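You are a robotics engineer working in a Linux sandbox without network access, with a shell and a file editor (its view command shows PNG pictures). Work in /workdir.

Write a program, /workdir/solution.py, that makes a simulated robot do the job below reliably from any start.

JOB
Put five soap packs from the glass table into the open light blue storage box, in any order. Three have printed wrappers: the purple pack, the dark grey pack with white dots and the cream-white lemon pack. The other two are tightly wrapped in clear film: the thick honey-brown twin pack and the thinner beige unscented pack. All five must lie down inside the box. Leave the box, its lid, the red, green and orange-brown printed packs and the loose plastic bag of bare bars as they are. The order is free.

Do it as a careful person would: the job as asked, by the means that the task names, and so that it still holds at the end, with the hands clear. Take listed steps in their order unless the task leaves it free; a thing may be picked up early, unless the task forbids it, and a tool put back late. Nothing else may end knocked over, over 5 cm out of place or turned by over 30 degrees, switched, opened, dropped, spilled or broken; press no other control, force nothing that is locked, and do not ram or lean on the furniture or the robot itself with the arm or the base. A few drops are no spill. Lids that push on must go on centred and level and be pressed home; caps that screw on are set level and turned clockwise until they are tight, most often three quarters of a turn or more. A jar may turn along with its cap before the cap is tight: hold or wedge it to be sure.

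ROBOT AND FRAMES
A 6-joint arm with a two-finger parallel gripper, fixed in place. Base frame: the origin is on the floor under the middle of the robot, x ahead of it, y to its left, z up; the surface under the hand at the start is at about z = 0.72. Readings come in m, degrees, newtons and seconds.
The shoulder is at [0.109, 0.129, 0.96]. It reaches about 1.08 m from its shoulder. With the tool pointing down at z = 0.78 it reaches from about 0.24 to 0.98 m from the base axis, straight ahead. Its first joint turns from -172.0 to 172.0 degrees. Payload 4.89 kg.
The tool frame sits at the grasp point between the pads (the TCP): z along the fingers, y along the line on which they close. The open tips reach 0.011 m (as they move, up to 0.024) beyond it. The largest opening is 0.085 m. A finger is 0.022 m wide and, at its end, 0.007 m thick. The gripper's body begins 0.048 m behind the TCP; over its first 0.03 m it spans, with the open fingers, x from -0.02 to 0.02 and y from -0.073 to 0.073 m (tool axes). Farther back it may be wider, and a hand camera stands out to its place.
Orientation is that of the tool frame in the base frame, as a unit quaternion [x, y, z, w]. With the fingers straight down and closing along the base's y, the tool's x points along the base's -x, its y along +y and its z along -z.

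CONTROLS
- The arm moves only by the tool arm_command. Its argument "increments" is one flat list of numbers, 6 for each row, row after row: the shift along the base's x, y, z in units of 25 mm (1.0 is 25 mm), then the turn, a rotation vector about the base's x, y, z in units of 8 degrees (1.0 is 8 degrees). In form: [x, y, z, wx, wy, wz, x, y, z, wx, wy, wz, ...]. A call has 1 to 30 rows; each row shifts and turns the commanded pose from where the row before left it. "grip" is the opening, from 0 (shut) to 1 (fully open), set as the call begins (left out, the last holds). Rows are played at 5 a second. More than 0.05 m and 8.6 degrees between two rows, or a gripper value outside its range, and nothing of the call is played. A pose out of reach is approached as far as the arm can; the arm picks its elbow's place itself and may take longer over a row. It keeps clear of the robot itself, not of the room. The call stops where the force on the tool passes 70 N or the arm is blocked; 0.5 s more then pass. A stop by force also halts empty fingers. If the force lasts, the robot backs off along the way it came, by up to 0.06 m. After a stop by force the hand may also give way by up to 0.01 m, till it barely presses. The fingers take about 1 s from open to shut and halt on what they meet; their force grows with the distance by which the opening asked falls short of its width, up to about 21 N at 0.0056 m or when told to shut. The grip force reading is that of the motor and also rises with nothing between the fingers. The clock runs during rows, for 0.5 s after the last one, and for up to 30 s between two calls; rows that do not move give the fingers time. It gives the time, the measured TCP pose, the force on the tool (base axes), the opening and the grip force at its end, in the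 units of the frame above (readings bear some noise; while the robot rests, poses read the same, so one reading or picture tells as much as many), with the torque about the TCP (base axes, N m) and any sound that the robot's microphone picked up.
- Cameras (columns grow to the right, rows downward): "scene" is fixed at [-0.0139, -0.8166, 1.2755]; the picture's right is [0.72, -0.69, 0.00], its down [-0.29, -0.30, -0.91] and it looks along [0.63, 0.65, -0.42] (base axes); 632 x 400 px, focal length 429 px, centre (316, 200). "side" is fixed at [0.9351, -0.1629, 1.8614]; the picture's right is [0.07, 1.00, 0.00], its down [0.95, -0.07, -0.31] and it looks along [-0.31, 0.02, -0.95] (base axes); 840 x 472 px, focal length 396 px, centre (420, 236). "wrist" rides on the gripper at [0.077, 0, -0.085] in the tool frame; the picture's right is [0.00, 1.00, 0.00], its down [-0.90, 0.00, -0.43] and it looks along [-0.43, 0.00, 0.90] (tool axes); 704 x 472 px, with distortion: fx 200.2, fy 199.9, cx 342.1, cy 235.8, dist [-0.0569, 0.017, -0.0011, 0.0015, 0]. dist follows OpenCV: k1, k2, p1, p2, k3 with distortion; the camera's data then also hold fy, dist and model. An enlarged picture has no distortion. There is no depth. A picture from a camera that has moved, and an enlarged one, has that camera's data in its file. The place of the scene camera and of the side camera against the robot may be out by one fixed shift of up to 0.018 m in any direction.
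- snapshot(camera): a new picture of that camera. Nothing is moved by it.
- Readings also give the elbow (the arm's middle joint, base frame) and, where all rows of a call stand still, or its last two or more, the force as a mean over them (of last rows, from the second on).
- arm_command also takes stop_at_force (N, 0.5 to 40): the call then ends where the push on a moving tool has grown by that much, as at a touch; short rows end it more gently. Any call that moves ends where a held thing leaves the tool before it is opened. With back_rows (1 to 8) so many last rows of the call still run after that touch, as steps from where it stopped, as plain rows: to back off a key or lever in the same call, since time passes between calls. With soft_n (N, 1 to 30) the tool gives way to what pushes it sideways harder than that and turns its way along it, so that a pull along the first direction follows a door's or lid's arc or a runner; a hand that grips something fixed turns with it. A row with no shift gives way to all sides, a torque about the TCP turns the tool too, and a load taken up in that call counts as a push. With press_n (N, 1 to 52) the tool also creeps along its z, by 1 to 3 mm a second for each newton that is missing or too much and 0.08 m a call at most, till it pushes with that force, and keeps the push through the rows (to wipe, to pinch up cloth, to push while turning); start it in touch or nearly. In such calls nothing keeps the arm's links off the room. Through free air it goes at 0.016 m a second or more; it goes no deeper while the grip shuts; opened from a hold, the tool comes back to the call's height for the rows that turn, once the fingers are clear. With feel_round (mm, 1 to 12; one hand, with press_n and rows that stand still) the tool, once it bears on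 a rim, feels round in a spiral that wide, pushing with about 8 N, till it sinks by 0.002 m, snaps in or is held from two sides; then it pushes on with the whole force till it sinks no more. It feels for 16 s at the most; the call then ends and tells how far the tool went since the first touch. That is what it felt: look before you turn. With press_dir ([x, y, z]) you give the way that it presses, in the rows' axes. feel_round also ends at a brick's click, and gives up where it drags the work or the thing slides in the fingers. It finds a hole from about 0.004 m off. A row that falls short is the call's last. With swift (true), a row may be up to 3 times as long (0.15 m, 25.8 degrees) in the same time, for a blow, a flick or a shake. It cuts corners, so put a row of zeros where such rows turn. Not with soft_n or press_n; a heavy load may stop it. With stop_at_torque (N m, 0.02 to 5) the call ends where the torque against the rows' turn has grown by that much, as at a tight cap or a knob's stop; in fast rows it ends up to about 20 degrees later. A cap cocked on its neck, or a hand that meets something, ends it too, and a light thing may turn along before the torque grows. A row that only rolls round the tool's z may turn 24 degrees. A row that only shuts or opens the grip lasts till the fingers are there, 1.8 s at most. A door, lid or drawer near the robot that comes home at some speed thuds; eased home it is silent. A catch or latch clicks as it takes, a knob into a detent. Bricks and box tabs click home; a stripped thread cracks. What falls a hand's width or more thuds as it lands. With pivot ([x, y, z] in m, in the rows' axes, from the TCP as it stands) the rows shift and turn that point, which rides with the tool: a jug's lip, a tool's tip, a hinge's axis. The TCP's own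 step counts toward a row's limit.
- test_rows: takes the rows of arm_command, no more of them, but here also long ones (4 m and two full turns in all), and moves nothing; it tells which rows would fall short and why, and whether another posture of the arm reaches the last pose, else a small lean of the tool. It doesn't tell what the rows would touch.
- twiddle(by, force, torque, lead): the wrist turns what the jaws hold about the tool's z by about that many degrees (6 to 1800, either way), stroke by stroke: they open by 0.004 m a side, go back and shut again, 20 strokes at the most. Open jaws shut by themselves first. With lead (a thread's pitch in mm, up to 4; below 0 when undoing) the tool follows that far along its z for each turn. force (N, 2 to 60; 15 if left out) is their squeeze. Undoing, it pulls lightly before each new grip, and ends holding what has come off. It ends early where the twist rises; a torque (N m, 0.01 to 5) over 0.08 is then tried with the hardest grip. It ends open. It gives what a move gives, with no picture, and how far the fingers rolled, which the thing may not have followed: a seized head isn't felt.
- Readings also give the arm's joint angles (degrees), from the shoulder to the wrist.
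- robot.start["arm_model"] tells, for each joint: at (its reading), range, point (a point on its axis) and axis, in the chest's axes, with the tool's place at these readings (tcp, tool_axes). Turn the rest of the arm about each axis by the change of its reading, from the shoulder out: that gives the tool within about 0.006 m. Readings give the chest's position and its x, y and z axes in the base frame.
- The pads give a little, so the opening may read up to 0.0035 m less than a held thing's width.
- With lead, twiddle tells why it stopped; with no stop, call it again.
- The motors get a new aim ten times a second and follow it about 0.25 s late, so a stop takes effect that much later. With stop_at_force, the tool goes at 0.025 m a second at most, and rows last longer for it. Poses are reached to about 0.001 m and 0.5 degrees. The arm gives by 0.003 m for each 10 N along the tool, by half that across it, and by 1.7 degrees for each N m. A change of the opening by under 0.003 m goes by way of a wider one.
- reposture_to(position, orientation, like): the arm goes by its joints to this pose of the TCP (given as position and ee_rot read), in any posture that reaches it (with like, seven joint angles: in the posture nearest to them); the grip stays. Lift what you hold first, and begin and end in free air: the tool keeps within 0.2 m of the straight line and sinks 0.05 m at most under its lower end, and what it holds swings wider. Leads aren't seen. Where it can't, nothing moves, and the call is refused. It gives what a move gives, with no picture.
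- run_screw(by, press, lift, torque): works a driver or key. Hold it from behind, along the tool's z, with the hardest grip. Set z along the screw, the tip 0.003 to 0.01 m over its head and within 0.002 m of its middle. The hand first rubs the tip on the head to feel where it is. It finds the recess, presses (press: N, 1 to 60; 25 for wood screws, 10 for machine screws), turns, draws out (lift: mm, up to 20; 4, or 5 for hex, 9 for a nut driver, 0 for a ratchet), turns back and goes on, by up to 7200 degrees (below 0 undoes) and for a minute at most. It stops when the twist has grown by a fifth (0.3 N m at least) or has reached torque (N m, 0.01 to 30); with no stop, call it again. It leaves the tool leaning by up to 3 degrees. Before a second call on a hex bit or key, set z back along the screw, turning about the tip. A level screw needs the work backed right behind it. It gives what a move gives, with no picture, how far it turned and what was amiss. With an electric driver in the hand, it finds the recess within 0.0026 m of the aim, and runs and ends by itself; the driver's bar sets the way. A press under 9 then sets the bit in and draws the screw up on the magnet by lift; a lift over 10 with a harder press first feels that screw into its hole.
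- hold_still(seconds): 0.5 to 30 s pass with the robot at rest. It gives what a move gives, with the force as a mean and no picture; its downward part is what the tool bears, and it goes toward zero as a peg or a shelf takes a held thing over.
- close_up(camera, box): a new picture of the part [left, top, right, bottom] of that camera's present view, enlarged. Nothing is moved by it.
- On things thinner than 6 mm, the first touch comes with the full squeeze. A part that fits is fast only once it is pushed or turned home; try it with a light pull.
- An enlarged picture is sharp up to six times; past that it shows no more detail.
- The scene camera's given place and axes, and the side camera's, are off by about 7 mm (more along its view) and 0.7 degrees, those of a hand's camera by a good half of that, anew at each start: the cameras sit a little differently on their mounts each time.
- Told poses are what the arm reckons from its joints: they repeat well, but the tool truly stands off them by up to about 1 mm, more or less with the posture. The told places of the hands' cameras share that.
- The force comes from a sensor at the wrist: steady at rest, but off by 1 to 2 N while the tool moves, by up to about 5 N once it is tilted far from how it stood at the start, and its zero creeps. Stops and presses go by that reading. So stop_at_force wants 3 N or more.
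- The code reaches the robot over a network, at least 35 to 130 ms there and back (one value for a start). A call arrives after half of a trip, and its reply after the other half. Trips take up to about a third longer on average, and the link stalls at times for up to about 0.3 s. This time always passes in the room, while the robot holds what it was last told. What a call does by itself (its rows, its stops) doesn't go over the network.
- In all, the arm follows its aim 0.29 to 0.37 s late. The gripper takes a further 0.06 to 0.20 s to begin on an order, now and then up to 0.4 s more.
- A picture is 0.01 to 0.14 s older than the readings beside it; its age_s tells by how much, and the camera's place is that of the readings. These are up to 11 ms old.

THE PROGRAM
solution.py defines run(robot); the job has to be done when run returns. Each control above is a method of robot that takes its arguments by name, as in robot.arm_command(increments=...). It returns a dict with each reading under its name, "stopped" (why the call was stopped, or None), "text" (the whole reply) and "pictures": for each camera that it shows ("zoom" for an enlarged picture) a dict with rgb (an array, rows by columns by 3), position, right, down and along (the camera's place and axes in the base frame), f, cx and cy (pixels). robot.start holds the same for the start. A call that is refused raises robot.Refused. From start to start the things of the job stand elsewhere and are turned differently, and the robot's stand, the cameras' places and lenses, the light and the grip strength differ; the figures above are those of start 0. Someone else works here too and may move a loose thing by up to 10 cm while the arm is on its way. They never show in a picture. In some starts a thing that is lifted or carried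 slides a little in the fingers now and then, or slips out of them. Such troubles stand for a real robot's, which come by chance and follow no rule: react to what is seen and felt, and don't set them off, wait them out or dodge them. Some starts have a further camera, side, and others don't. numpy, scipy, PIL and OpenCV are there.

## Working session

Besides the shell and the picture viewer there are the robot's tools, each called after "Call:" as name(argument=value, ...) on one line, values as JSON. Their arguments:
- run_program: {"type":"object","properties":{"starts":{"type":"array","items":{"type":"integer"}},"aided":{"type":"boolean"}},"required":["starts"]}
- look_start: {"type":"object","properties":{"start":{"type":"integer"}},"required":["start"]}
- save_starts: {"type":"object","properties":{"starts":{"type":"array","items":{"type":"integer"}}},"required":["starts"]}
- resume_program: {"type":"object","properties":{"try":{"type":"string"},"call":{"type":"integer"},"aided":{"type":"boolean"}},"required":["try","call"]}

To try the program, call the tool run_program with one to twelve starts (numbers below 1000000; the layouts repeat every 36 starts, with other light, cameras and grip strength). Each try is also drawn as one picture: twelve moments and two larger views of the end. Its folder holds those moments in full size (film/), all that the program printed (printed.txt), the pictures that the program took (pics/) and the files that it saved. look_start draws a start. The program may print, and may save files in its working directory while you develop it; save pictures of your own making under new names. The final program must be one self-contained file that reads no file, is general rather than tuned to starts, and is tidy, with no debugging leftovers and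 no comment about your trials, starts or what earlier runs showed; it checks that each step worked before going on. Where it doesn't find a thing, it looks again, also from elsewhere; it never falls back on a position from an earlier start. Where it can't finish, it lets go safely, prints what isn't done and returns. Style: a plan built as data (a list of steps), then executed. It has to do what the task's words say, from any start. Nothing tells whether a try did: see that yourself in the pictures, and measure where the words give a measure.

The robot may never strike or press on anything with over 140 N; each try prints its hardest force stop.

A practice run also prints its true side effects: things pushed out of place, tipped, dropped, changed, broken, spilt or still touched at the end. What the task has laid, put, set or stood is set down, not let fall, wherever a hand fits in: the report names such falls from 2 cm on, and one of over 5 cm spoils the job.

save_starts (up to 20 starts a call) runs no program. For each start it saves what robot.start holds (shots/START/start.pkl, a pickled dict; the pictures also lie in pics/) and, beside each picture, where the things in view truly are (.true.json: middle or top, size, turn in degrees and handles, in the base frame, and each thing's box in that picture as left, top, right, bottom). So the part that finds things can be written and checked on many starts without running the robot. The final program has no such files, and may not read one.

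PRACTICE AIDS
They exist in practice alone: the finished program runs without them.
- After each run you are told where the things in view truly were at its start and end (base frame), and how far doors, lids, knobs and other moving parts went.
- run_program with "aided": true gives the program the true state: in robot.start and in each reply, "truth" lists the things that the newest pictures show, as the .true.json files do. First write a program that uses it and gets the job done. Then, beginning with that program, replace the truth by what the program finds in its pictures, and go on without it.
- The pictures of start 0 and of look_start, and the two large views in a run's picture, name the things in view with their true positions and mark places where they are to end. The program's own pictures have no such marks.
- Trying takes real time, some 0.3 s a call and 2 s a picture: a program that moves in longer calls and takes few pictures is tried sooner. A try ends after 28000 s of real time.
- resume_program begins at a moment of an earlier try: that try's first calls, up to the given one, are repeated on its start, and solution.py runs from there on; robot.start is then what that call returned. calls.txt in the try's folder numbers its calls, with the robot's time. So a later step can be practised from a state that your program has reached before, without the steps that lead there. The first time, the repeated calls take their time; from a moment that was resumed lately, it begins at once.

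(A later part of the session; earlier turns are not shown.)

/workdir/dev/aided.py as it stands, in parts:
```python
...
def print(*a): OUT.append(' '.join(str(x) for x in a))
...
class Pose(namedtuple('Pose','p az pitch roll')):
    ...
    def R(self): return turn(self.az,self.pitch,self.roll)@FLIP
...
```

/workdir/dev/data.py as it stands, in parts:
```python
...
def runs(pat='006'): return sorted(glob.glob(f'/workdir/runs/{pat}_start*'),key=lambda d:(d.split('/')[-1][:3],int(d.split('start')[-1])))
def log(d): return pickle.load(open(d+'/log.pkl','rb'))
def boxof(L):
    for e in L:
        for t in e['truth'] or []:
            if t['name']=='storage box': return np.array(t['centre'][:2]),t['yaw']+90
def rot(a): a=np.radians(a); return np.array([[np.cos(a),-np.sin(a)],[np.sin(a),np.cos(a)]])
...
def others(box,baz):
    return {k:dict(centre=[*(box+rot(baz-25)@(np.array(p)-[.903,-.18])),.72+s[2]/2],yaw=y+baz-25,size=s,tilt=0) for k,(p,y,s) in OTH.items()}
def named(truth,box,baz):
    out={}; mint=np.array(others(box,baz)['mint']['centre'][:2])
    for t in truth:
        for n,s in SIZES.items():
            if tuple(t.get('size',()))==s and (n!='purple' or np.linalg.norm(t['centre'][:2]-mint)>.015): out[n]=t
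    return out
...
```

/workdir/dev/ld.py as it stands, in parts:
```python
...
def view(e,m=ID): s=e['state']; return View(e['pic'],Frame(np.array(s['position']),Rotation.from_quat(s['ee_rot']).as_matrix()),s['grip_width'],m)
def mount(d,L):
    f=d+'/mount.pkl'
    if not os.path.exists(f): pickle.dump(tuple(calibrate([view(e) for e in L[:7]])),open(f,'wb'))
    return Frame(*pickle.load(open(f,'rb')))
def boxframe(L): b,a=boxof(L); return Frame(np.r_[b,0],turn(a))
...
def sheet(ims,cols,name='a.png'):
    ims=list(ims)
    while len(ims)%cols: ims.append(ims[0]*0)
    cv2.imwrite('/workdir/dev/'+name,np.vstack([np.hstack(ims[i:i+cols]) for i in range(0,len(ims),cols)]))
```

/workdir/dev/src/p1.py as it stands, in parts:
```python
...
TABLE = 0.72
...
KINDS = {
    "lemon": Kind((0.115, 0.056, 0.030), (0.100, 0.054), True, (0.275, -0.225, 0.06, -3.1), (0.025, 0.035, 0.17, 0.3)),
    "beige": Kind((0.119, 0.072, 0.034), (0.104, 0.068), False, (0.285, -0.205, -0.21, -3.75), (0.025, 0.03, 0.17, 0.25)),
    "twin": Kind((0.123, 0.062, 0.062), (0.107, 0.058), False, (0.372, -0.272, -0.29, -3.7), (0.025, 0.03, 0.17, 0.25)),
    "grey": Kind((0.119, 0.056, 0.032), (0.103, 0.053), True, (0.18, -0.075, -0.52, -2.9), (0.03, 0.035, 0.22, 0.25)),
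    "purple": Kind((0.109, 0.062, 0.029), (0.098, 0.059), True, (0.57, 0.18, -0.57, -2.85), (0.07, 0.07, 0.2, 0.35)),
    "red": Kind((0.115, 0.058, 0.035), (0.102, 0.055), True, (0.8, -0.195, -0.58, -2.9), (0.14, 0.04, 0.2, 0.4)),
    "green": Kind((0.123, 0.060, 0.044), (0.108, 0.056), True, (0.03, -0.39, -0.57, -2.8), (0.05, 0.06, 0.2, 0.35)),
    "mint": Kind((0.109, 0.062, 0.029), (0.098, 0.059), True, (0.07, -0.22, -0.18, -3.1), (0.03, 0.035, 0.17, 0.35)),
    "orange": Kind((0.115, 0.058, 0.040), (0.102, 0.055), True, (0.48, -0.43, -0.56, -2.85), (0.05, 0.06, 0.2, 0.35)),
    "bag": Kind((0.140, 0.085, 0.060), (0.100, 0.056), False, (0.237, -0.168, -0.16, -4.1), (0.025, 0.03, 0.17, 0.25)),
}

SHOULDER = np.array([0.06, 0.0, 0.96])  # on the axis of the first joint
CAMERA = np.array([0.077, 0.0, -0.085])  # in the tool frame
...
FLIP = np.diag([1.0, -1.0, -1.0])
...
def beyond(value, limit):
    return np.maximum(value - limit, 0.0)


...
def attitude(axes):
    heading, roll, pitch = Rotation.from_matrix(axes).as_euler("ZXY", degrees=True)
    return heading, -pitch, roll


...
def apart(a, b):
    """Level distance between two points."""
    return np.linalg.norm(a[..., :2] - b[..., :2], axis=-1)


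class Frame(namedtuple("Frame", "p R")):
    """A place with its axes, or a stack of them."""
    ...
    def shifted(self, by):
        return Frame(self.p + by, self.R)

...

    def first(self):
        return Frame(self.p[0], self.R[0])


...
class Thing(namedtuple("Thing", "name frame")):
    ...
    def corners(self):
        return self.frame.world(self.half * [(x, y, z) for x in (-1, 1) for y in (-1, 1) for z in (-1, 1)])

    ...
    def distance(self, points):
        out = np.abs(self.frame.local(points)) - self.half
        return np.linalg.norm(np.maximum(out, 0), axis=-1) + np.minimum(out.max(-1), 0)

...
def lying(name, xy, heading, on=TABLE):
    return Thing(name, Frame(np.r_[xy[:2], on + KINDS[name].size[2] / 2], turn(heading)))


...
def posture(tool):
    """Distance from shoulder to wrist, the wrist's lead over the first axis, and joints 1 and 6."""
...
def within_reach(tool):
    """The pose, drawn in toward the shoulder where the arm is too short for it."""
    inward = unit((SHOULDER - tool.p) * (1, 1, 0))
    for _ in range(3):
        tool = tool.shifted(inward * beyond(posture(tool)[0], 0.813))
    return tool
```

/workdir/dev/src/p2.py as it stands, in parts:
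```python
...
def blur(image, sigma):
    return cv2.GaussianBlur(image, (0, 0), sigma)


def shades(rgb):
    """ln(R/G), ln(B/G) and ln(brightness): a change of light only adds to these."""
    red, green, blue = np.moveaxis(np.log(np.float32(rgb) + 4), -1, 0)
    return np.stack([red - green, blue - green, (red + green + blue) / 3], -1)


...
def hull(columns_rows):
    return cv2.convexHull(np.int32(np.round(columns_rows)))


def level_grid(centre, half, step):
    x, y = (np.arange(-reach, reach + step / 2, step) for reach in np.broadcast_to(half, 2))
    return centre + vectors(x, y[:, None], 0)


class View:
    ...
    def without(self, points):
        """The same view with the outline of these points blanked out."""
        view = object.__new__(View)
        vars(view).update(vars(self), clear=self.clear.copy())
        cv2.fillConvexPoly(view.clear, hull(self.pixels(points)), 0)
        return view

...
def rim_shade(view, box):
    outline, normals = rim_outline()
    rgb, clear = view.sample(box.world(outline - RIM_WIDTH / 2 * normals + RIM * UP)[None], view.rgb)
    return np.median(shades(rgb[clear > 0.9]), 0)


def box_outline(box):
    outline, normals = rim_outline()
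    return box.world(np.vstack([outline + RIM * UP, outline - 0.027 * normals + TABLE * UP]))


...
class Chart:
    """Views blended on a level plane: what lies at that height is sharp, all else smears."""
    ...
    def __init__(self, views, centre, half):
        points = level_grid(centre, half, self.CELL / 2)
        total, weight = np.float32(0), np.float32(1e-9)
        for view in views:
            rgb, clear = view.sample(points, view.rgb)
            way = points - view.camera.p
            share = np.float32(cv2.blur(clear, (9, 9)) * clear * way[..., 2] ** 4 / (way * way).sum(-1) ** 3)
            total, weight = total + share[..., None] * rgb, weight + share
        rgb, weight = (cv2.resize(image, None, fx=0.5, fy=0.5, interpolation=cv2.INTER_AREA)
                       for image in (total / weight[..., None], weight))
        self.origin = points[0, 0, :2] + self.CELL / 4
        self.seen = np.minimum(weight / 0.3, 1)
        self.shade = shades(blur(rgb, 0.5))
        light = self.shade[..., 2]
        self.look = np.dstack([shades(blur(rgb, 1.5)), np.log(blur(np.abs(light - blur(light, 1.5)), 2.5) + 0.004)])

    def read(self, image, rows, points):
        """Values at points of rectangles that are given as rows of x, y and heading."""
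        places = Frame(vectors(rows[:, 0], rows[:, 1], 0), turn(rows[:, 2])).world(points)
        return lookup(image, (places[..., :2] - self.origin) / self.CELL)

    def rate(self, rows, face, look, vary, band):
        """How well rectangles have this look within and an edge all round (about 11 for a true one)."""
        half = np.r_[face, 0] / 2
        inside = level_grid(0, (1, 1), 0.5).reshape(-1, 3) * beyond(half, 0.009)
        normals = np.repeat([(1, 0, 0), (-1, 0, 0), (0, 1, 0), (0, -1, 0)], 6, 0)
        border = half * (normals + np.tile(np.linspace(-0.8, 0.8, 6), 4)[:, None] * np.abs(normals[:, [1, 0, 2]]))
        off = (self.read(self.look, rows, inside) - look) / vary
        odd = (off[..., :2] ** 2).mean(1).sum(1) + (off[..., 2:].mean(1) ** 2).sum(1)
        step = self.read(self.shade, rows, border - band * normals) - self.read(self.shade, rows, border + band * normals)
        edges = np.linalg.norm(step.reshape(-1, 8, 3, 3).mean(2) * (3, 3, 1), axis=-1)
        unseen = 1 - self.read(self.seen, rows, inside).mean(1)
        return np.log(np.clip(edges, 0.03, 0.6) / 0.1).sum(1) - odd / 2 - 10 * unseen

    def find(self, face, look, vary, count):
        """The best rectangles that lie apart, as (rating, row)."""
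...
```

View /workdir/dev/a.png

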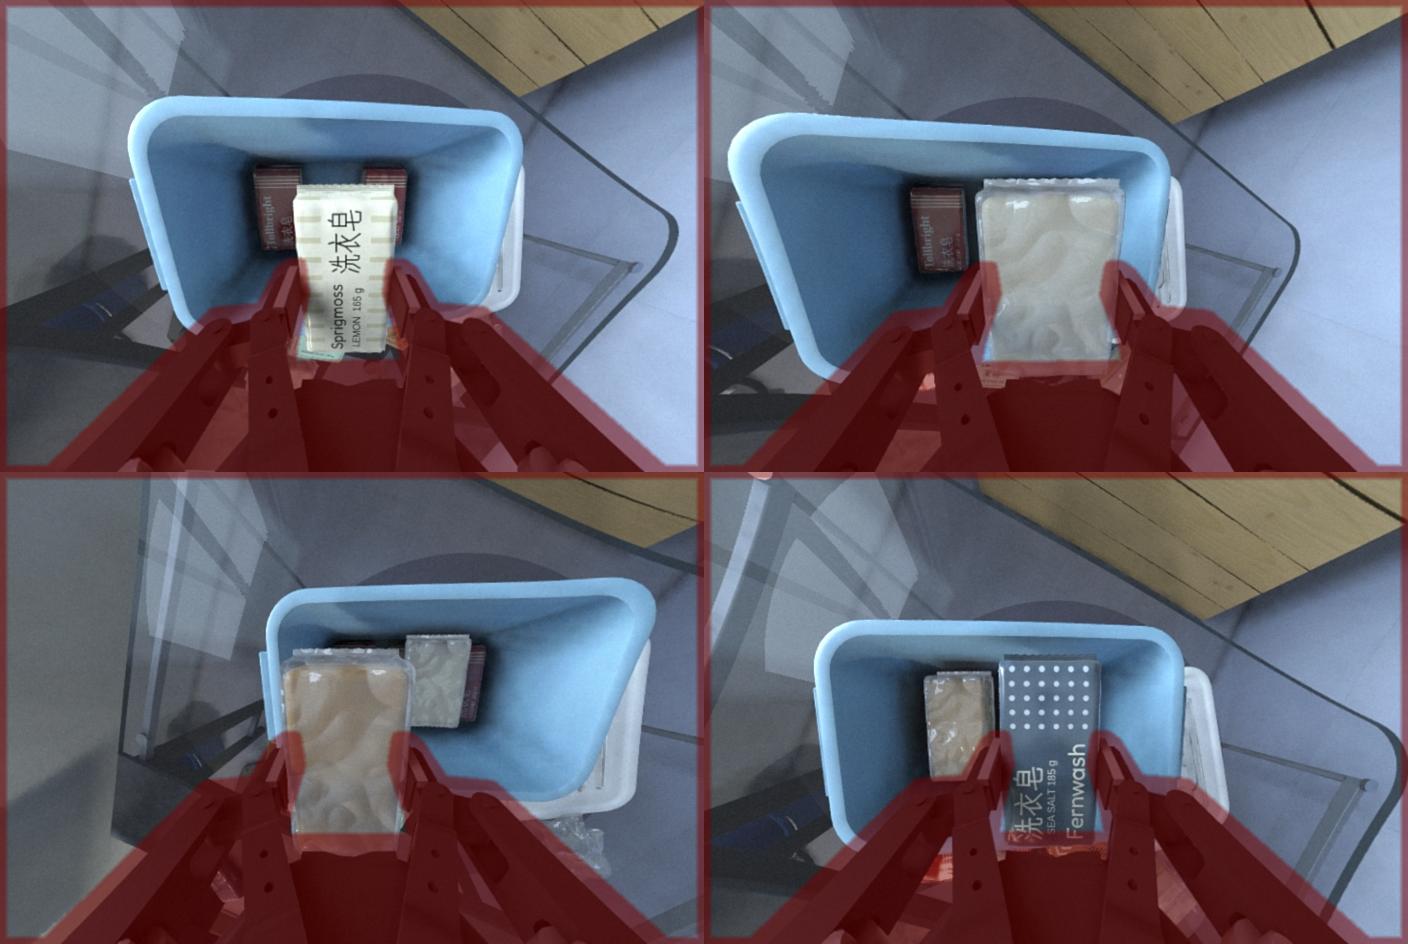

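View /workdir/dev/b.png

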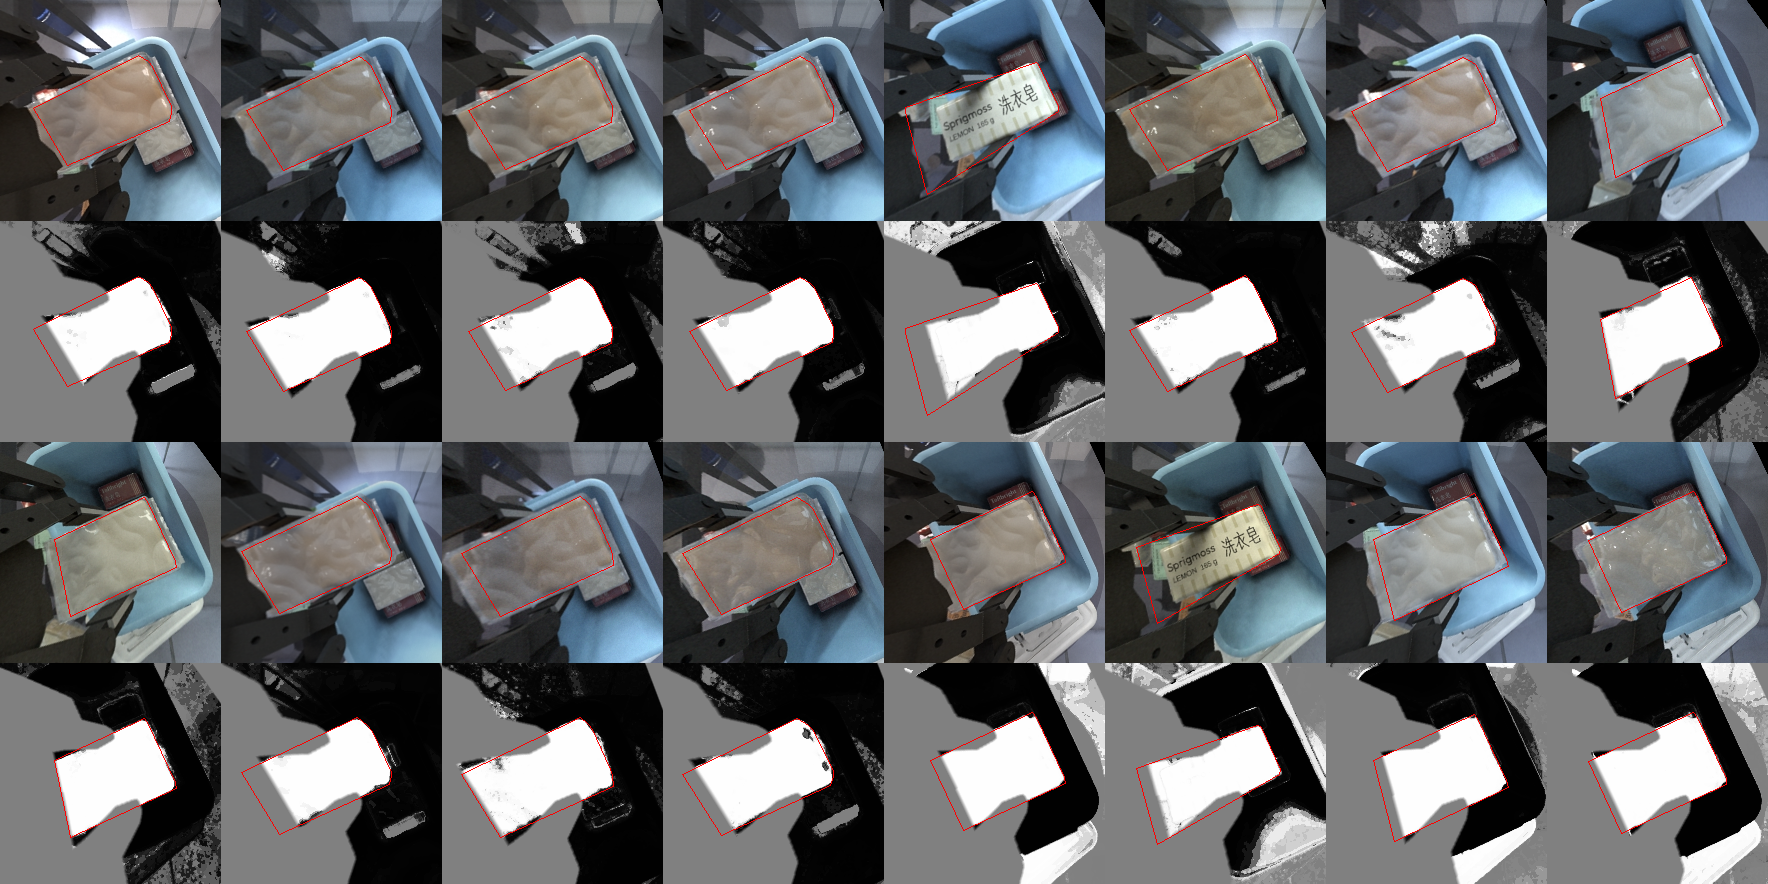

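```bash
cd /workdir/dev; cat > t2.py <<'E'
from ld import *
LK={}
def tex(c):
    l=c.shade[...,2]
    return np.dstack([c.look]+[np.log(blur(np.abs(blur(l,a)-blur(l,b)),1.5)+.003) for a,b in ((.01,1.5),(.7,1.5),(1.,2.))])
def stat(cond,k,V,t,white):
    top=t['centre'][2]+KINDS[k].size[2]/2; c=Chart(V,np.r_[t['centre'][:2],top],.1)
    inside=level_grid(0,(1,1),.5).reshape(-1,3)*beyond(np.r_[KINDS[k].face,0]/2,.012); row=np.array([[*t['centre'][:2],t['yaw']]])
    if c.read(c.seen,row,inside).min()<.9: return
    F=tex(c); x=np.dstack([c.read(np.ascontiguousarray(F[...,i]),row,inside) for i in range(7)])[0]
    LK.setdefault((k,cond),[]).append(np.r_[x.mean(0)[:3]-white,np.median(x,0)[3:]])
for d in runs():
    L=log(d); m=mount(d,L); B=boxframe(L); box,baz=boxof(L); white=rim_shade(view(L[2],m),B)
    V=[view(e,m).without(box_outline(B)) for e in L[:7]]; T={}
    for e in L[:7]: T.update(named(e['truth'],box,baz))
    for k,t in T.items(): stat('survey',k,V,t,white)
    for i,e in enumerate(L):
        k=e['tag'].split()[-1]; t=named(e['truth'],box,baz).get(k)
        if t is None: continue
        if e['tag'].startswith('high') and L[i+1]['tag'].startswith('high'): stat('pair',k,[view(x,m) for x in L[i:i+2]],t,white)
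        if e['tag'].startswith('low'): stat('low',k,[view(e,m)],t,white)
        if e['tag'].startswith('after'): stat('box',k,[view(e,m)],t,white)
        if e['tag'].startswith('over ') and abs(t['tilt']-abs(attitude(view(e).tool.R@FLIP)[2]))>1.6: print(d[-2:],k,t['tilt'],attitude(view(e).tool.R@FLIP))
np.set_printoptions(precision=2)
for k in sorted(LK): v=np.array(LK[k]); print('%7s %7s'%k,len(v),v.mean(0),v.std(0))
E
python t2.py
```

```text
  beige     box 12 [ 0.22 -0.16 -0.2  -3.49 -3.74 -4.1  -4.01] [0.01 0.02 0.08 0.07 0.1  0.09 0.09]
  beige     low 14 [ 0.28 -0.2  -0.23 -3.65 -3.97 -4.27 -4.08] [0.02 0.02 0.12 0.06 0.11 0.11 0.12]
  beige    pair 14 [ 0.29 -0.21 -0.19 -3.69 -3.91 -4.22 -4.02] [0.02 0.02 0.12 0.09 0.16 0.13 0.09]
  beige  survey 12 [ 0.28 -0.2  -0.19 -3.91 -4.11 -4.41 -4.22] [0.02 0.02 0.11 0.09 0.11 0.09 0.08]
   grey     box 12 [ 0.13 -0.04 -0.44 -2.61 -2.67 -3.4  -3.46] [0.01 0.02 0.07 0.11 0.11 0.07 0.11]
   grey     low 16 [ 0.17 -0.07 -0.63 -2.44 -2.48 -3.19 -3.28] [0.01 0.02 0.15 0.04 0.04 0.07 0.08]
   grey    pair 16 [ 0.18 -0.07 -0.52 -2.65 -2.68 -3.46 -3.45] [0.01 0.02 0.15 0.11 0.12 0.1  0.07]
   grey  survey 12 [ 0.18 -0.08 -0.5  -3.01 -3.11 -3.66 -3.58] [0.02 0.02 0.16 0.22 0.25 0.14 0.13]
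  lemon     box 12 [ 0.18 -0.17 -0.33 -2.7  -2.9  -3.32 -3.23] [0.01 0.02 0.09 0.14 0.14 0.11 0.13]
  lemon     low 19 [ 0.28 -0.24 -0.01 -2.69 -2.83 -3.36 -3.26] [0.02 0.02 0.19 0.09 0.12 0.11 0.1 ]
  lemon    pair 19 [ 0.28 -0.24  0.04 -2.84 -2.97 -3.46 -3.36] [0.02 0.02 0.15 0.12 0.15 0.11 0.11]
  lemon  survey 12 [ 0.28 -0.23  0.06 -3.08 -3.26 -3.62 -3.49] [0.02 0.03 0.12 0.19 0.18 0.14 0.15]
 purple     box 12 [ 0.55  0.23 -0.53 -2.51 -2.66 -3.09 -3.05] [0.02 0.03 0.07 0.08 0.07 0.06 0.06]
 purple     low 17 [ 0.6   0.2  -0.71 -2.52 -2.57 -3.04 -3.1 ] [0.02 0.04 0.15 0.04 0.06 0.04 0.07]
 purple    pair 17 [ 0.58  0.18 -0.6  -2.67 -2.76 -3.19 -3.19] [0.02 0.03 0.13 0.06 0.06 0.05 0.05]
 purple  survey 12 [ 0.59  0.19 -0.58 -2.86 -2.9  -3.31 -3.28] [0.02 0.03 0.13 0.1  0.12 0.09 0.07]
   twin     box 12 [ 0.3  -0.2  -0.22 -3.01 -3.17 -3.54 -3.38] [0.01 0.02 0.07 0.23 0.29 0.27 0.19]
   twin     low 16 [ 0.37 -0.27 -0.29 -3.7  -4.05 -4.36 -4.14] [0.01 0.02 0.12 0.14 0.12 0.11 0.16]
   twin    pair 16 [ 0.37 -0.27 -0.27 -3.75 -3.98 -4.29 -4.1 ] [0.02 0.02 0.1  0.11 0.11 0.1  0.09]
   twin  survey 12 [ 0.37 -0.27 -0.29 -3.88 -4.16 -4.44 -4.25] [0.02 0.02 0.1  0.16 0.16 0.16 0.15]
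```

```bash
cd /workdir/dev/src; python - <<'E'
s=open('p1.py').read()
for a,b in (('0.06, -3.1), (0.025, 0.035, 0.17, 0.3)','0.04, -3.4), (0.025, 0.035, 0.17, 0.22)'),('-0.21, -3.75), (0.025, 0.03, 0.17, 0.25)','-0.2, -4.1), (0.025, 0.03, 0.17, 0.22)'),('-0.29, -3.7), (0.025, 0.03, 0.17, 0.25)','-0.28, -4.15), (0.025, 0.03, 0.17, 0.25)'),('-0.52, -2.9), (0.03, 0.035, 0.22, 0.25)','-0.52, -3.5), (0.03, 0.035, 0.22, 0.2)'),('-2.85), (0.07','-3.25), (0.07'),('-0.58, -2.9)','-0.58, -3.3)'),('-0.57, -2.8)','-0.57, -3.2)'),('-0.18, -3.1)','-0.18, -3.5)'),('-0.56, -2.85)','-0.56, -3.25)'),('-0.16, -4.1)','-0.16, -4.3)')):
    assert a in s,a; s=s.replace(a,b)
s=s.replace("tool = tool.shifted(inward * beyond(posture(tool)[0], 0.813))","tool = tool.shifted(inward * beyond(posture(tool)[0], 0.813)[..., None])")
s=s.replace('''    def first(self):
        return Frame(self.p[0], self.R[0])
''','''    def pick(self, index):
        return Frame(self.p[index], self.R[index])
''')
s=s.replace('''SHOULDER = ''','''BOX_LIGHT = np.array([-0.07, 0.055, -0.1, 0.2])  # added to a look by the blue walls
BOX_VARY = np.array([1.2, 1.2, 1.6, 2.0])

SHOULDER = ''',1)
open('p1.py','w').write(s)
s=open('p2.py').read()
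s=s.replace('''        light = self.shade[..., 2]
        self.look = np.dstack([shades(blur(rgb, 1.5)), np.log(blur(np.abs(light - blur(light, 1.5)), 2.5) + 0.004)])
''','''        detail = np.abs(blur(self.shade[..., 2], 1.0) - blur(self.shade[..., 2], 2.0))
        self.look = np.dstack([shades(blur(rgb, 1.5)), np.log(blur(detail, 1.5) + 0.003)])
''')
s=s.replace('''        inside = level_grid(0, (1, 1), 0.5).reshape(-1, 3) * beyond(half, 0.009)
''','')
s=s.replace('''    def rate(self''','''    def within(self, image, rows, face):
        return self.read(image, rows, level_grid(0, 1, 0.5).reshape(-1, 3) * np.maximum(np.r_[face, 0] / 2 - 0.012, 0))

    def rate(self''')
s=s.replace('self.read(self.look, rows, inside)','self.within(self.look, rows, face)').replace('self.read(self.seen, rows, inside)','self.within(self.seen, rows, face)')
s=s.replace('(off[..., 2:].mean(1) ** 2).sum(1)','(np.median(off[..., 2:], 1) ** 2).sum(1)')
s+='''

def inventory(views, white, names, centre, half):
    """The things on the table, each place given to the kind that suits it best, and the light's true shade."""
    levels = {name: round(KINDS[name].size[2] - 0.001, 2) for name in names}
    charts = {level: Chart(views, np.r_[centre[:2], TABLE + level], half) for level in set(levels.values())}
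    for _ in range(2):
        offers = [(value, name, row) for name in names for value, row in
                  charts[levels[name]].find(KINDS[name].face, white + KINDS[name].look, KINDS[name].vary, 4)]
        things, shifts = [], []
        for value, name, row in sorted(offers, key=lambda offer: -offer[0]):
            thing, chart = lying(name, row, row[2]), charts[levels[name]]
            again = any(other.name == name for other in things)
            if value < 1 or (again and (name != "red" or value < 7)):
                continue
            if all(other.distance(thing.frame.p) > 0.012 for other in things):
                things.append(thing)
                shifts.append(np.median(chart.within(chart.look, row[None], KINDS[name].face)[0], 0) - KINDS[name].look)
        if len(shifts) >= 5:
            white = np.median(shifts, 0)
    return things, white
'''
open('p2.py','w').write(s)
E
cd ..; cat > t3.py <<'E'
from ld import *
LK={}
for d in runs():
    L=log(d); m=mount(d,L); B=boxframe(L); box,baz=boxof(L); white=np.r_[rim_shade(view(L[2],m),B),0]; t0=time.time()
    V=[view(e,m).without(box_outline(B)) for e in L[:7]]; T=others(box,baz)
    for e in L[:7]: T.update(named(e['truth'],box,baz))
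    T['bag']=dict(centre=[*(box+rot(baz-25)@[-.20,-.345]),.75],yaw=baz-25-15)
    things,w2=inventory(V,white,list(KINDS),np.array([.62,-.22]),(.42,.68)); t1=time.time()-t0
    out=[]
    for t in things:
        e=min(apart(t.frame.p,np.array(x['centre'])) for n,x in T.items() if n.rstrip('12')==t.name)
        if e>.006 and t.name!='bag' or e>.02: out.append('%s %.0f'%(t.name,e*1000))
    ch={h:Chart(V,np.array([.62,-.22,TABLE+h]),(.42,.68)) for h in (.03,.04,.06)}; mar=[]
    for k,kind in KINDS.items():
        c=ch[round(kind.size[2]-.001,2)]; F=c.find(kind.face,w2+kind.look,kind.vary,4)
        ok=[min(apart(r,np.array(x['centre'])) for n,x in T.items() if n.rstrip('12')==k)<.03 for v,r in F]
        mar.append('%s %.0f/%.0f'%(k,max([v for (v,r),o in zip(F,ok) if o]+[-99]),max([v for (v,r),o in zip(F,ok) if not o]+[-9])))
        for (v,r),o in zip(F,ok):
            if o: LK.setdefault(k,[]).append(np.median(c.within(c.look,r[None],kind.face)[0],0)-w2)
    print(d[-2:],len(things),(w2-white)*100,out,*mar,'%.1fs'%t1)
np.set_printoptions(precision=3)
for k,v in LK.items(): print(k,np.mean(v,0),np.std(v,0))
E
python t3.py
```

```text
37 11 [ 0.9 -0.4  4.9 -6.6] ['red 9', 'red 7', 'orange 7'] lemon 13/5 beige 12/4 twin 12/-1 grey 11/7 purple 14/-2 red 13/10 green 13/6 mint 14/-5 orange 13/5 bag 6/7 6.1s
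38 11 [  0.4  -0.7 -10.1  -0.3] ['purple 8', 'red 8'] lemon 12/-0 beige 12/4 twin 14/-1 grey 11/6 purple 13/-0 red 13/10 green 14/6 mint 14/-5 orange 13/4 bag 6/8 6.0s
39 11 [ -2.    2.4  -4.1 -13.7] ['red 8', 'purple 7'] lemon 10/4 beige 12/6 twin 11/-2 grey 8/4 purple 13/-1 red 13/10 green 14/6 mint 14/-4 orange 13/5 bag 7/5 5.7s
42 11 [ 0.9  0.1  0.  -1.3] ['red 9'] lemon 12/5 beige 12/4 twin 12/-1 grey 11/9 purple 13/-1 red 13/9 green 13/6 mint 14/-7 orange 13/4 bag 8/6 5.8s
43 11 [ 1.2 -0.6 -3.2  3.6] ['red 8'] lemon 13/5 beige 12/2 twin 13/2 grey 10/8 purple 14/-1 red 13/10 green 13/7 mint 14/1 orange 14/5 bag 6/7 5.7s
44 11 [ 1.4 -0.9 23.5  4. ] ['red 8', 'red 6'] lemon 14/0 beige 12/5 twin 12/-1 grey 12/5 purple 14/-1 red 13/9 green 13/6 mint 14/-4 orange 13/3 bag 7/6 5.4s
45 11 [-3.4  5.   3.2  5.4] ['red 7'] lemon 13/3 beige 12/6 twin 13/-5 grey 13/7 purple 13/-2 red 13/10 green 13/6 mint 14/-7 orange 13/5 bag 7/7 5.0s
47 11 [ -0.   -1.2   3.  -10.7] ['red 6'] lemon 12/5 beige 11/4 twin 11/2 grey 10/7 purple 14/0 red 13/9 green 13/7 mint 14/-2 orange 13/3 bag 7/5 5.5s
48 11 [ 3.1 -1.2  3.6 -7.7] ['purple 9', 'red 8'] lemon 11/2 beige 12/6 twin 13/-4 grey 12/8 purple 13/-2 red 13/9 green 14/7 mint 14/-6 orange 13/5 bag 6/8 5.5s
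49 11 [-0.1  0.  -6.5 -1.5] ['purple 7', 'red 7'] lemon 13/4 beige 12/4 twin 13/1 grey 10/7 purple 13/-2 red 13/10 green 14/7 mint 14/-3 orange 13/5 bag 5/7 5.9s
51 11 [ 1.1 -1.2 -3.4 -4.2] ['red 8', 'red 7'] lemon 11/5 beige 12/3 twin 12/-4 grey 12/7 purple 14/-1 red 14/10 green 14/7 mint 14/3 orange 13/4 bag 6/6 5.7s
52 11 [  0.6  -1.3   0.6 -10.8] ['red 8', 'purple 6', 'red 7'] lemon 13/5 beige 12/5 twin 12/-2 grey 12/8 purple 13/3 red 13/9 green 13/6 mint 14/-2 orange 13/3 bag 7/5 5.9s
lemon [ 0.272 -0.227  0.056 -3.458] [0.016 0.017 0.06  0.094]
beige [ 0.28  -0.206 -0.203 -4.141] [0.004 0.006 0.04  0.048]
twin [ 0.372 -0.277 -0.295 -4.157] [0.006 0.008 0.03  0.087]
grey [ 0.174 -0.068 -0.541 -3.547] [0.01  0.011 0.1   0.072]
purple [ 0.569  0.174 -0.595 -3.23 ] [0.025 0.033 0.06  0.054]
red [ 0.826 -0.194 -0.56  -3.124] [0.038 0.009 0.047 0.178]
green [ 0.028 -0.393 -0.628 -3.126] [0.019 0.024 0.082 0.066]
mint [ 0.069 -0.219 -0.195 -3.325] [0.007 0.004 0.047 0.177]
orange [ 0.494 -0.445 -0.628 -3.206] [0.009 0.018 0.054 0.069]
bag [ 0.232 -0.168 -0.151 -4.439] [0.006 0.006 0.028 0.068]
```

```bash
cd /workdir/dev; cat > t4.py <<'E'
from ld import *
ims=[]
for d in runs():
    L=log(d); m=mount(d,L); B=boxframe(L); box,baz=boxof(L); white=np.r_[rim_shade(view(L[2],m),B),0]; t0=time.time()
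    V=[view(e,m).without(box_outline(B)) for e in L[:7]]
    c=Chart(V,np.array([.62,-.22,TABLE+.03]),(.42,.68)); k=KINDS['grey']
    s=c.shade; im=np.uint8(np.clip(np.exp(np.dstack([s[...,1],s[...,1]*0,s[...,0]])+(s[...,2]-(s[...,0]+s[...,1])/3)[...,None])*1.3,0,255)).copy()
    for v,r in c.find(k.face,white+k.look,k.vary,4):
        P=(lying('grey',r,r[2]).corners[:,:2]-c.origin)/c.CELL; cv2.polylines(im,[hull(P)],True,(0,255,255)); cv2.putText(im,'%.0f'%v,tuple(np.int32(P.mean(0))),0,.5,(0,0,255),1)
    ims.append(im)
sheet(ims,6)
E
python t4.py
```

```text
(no output)
```

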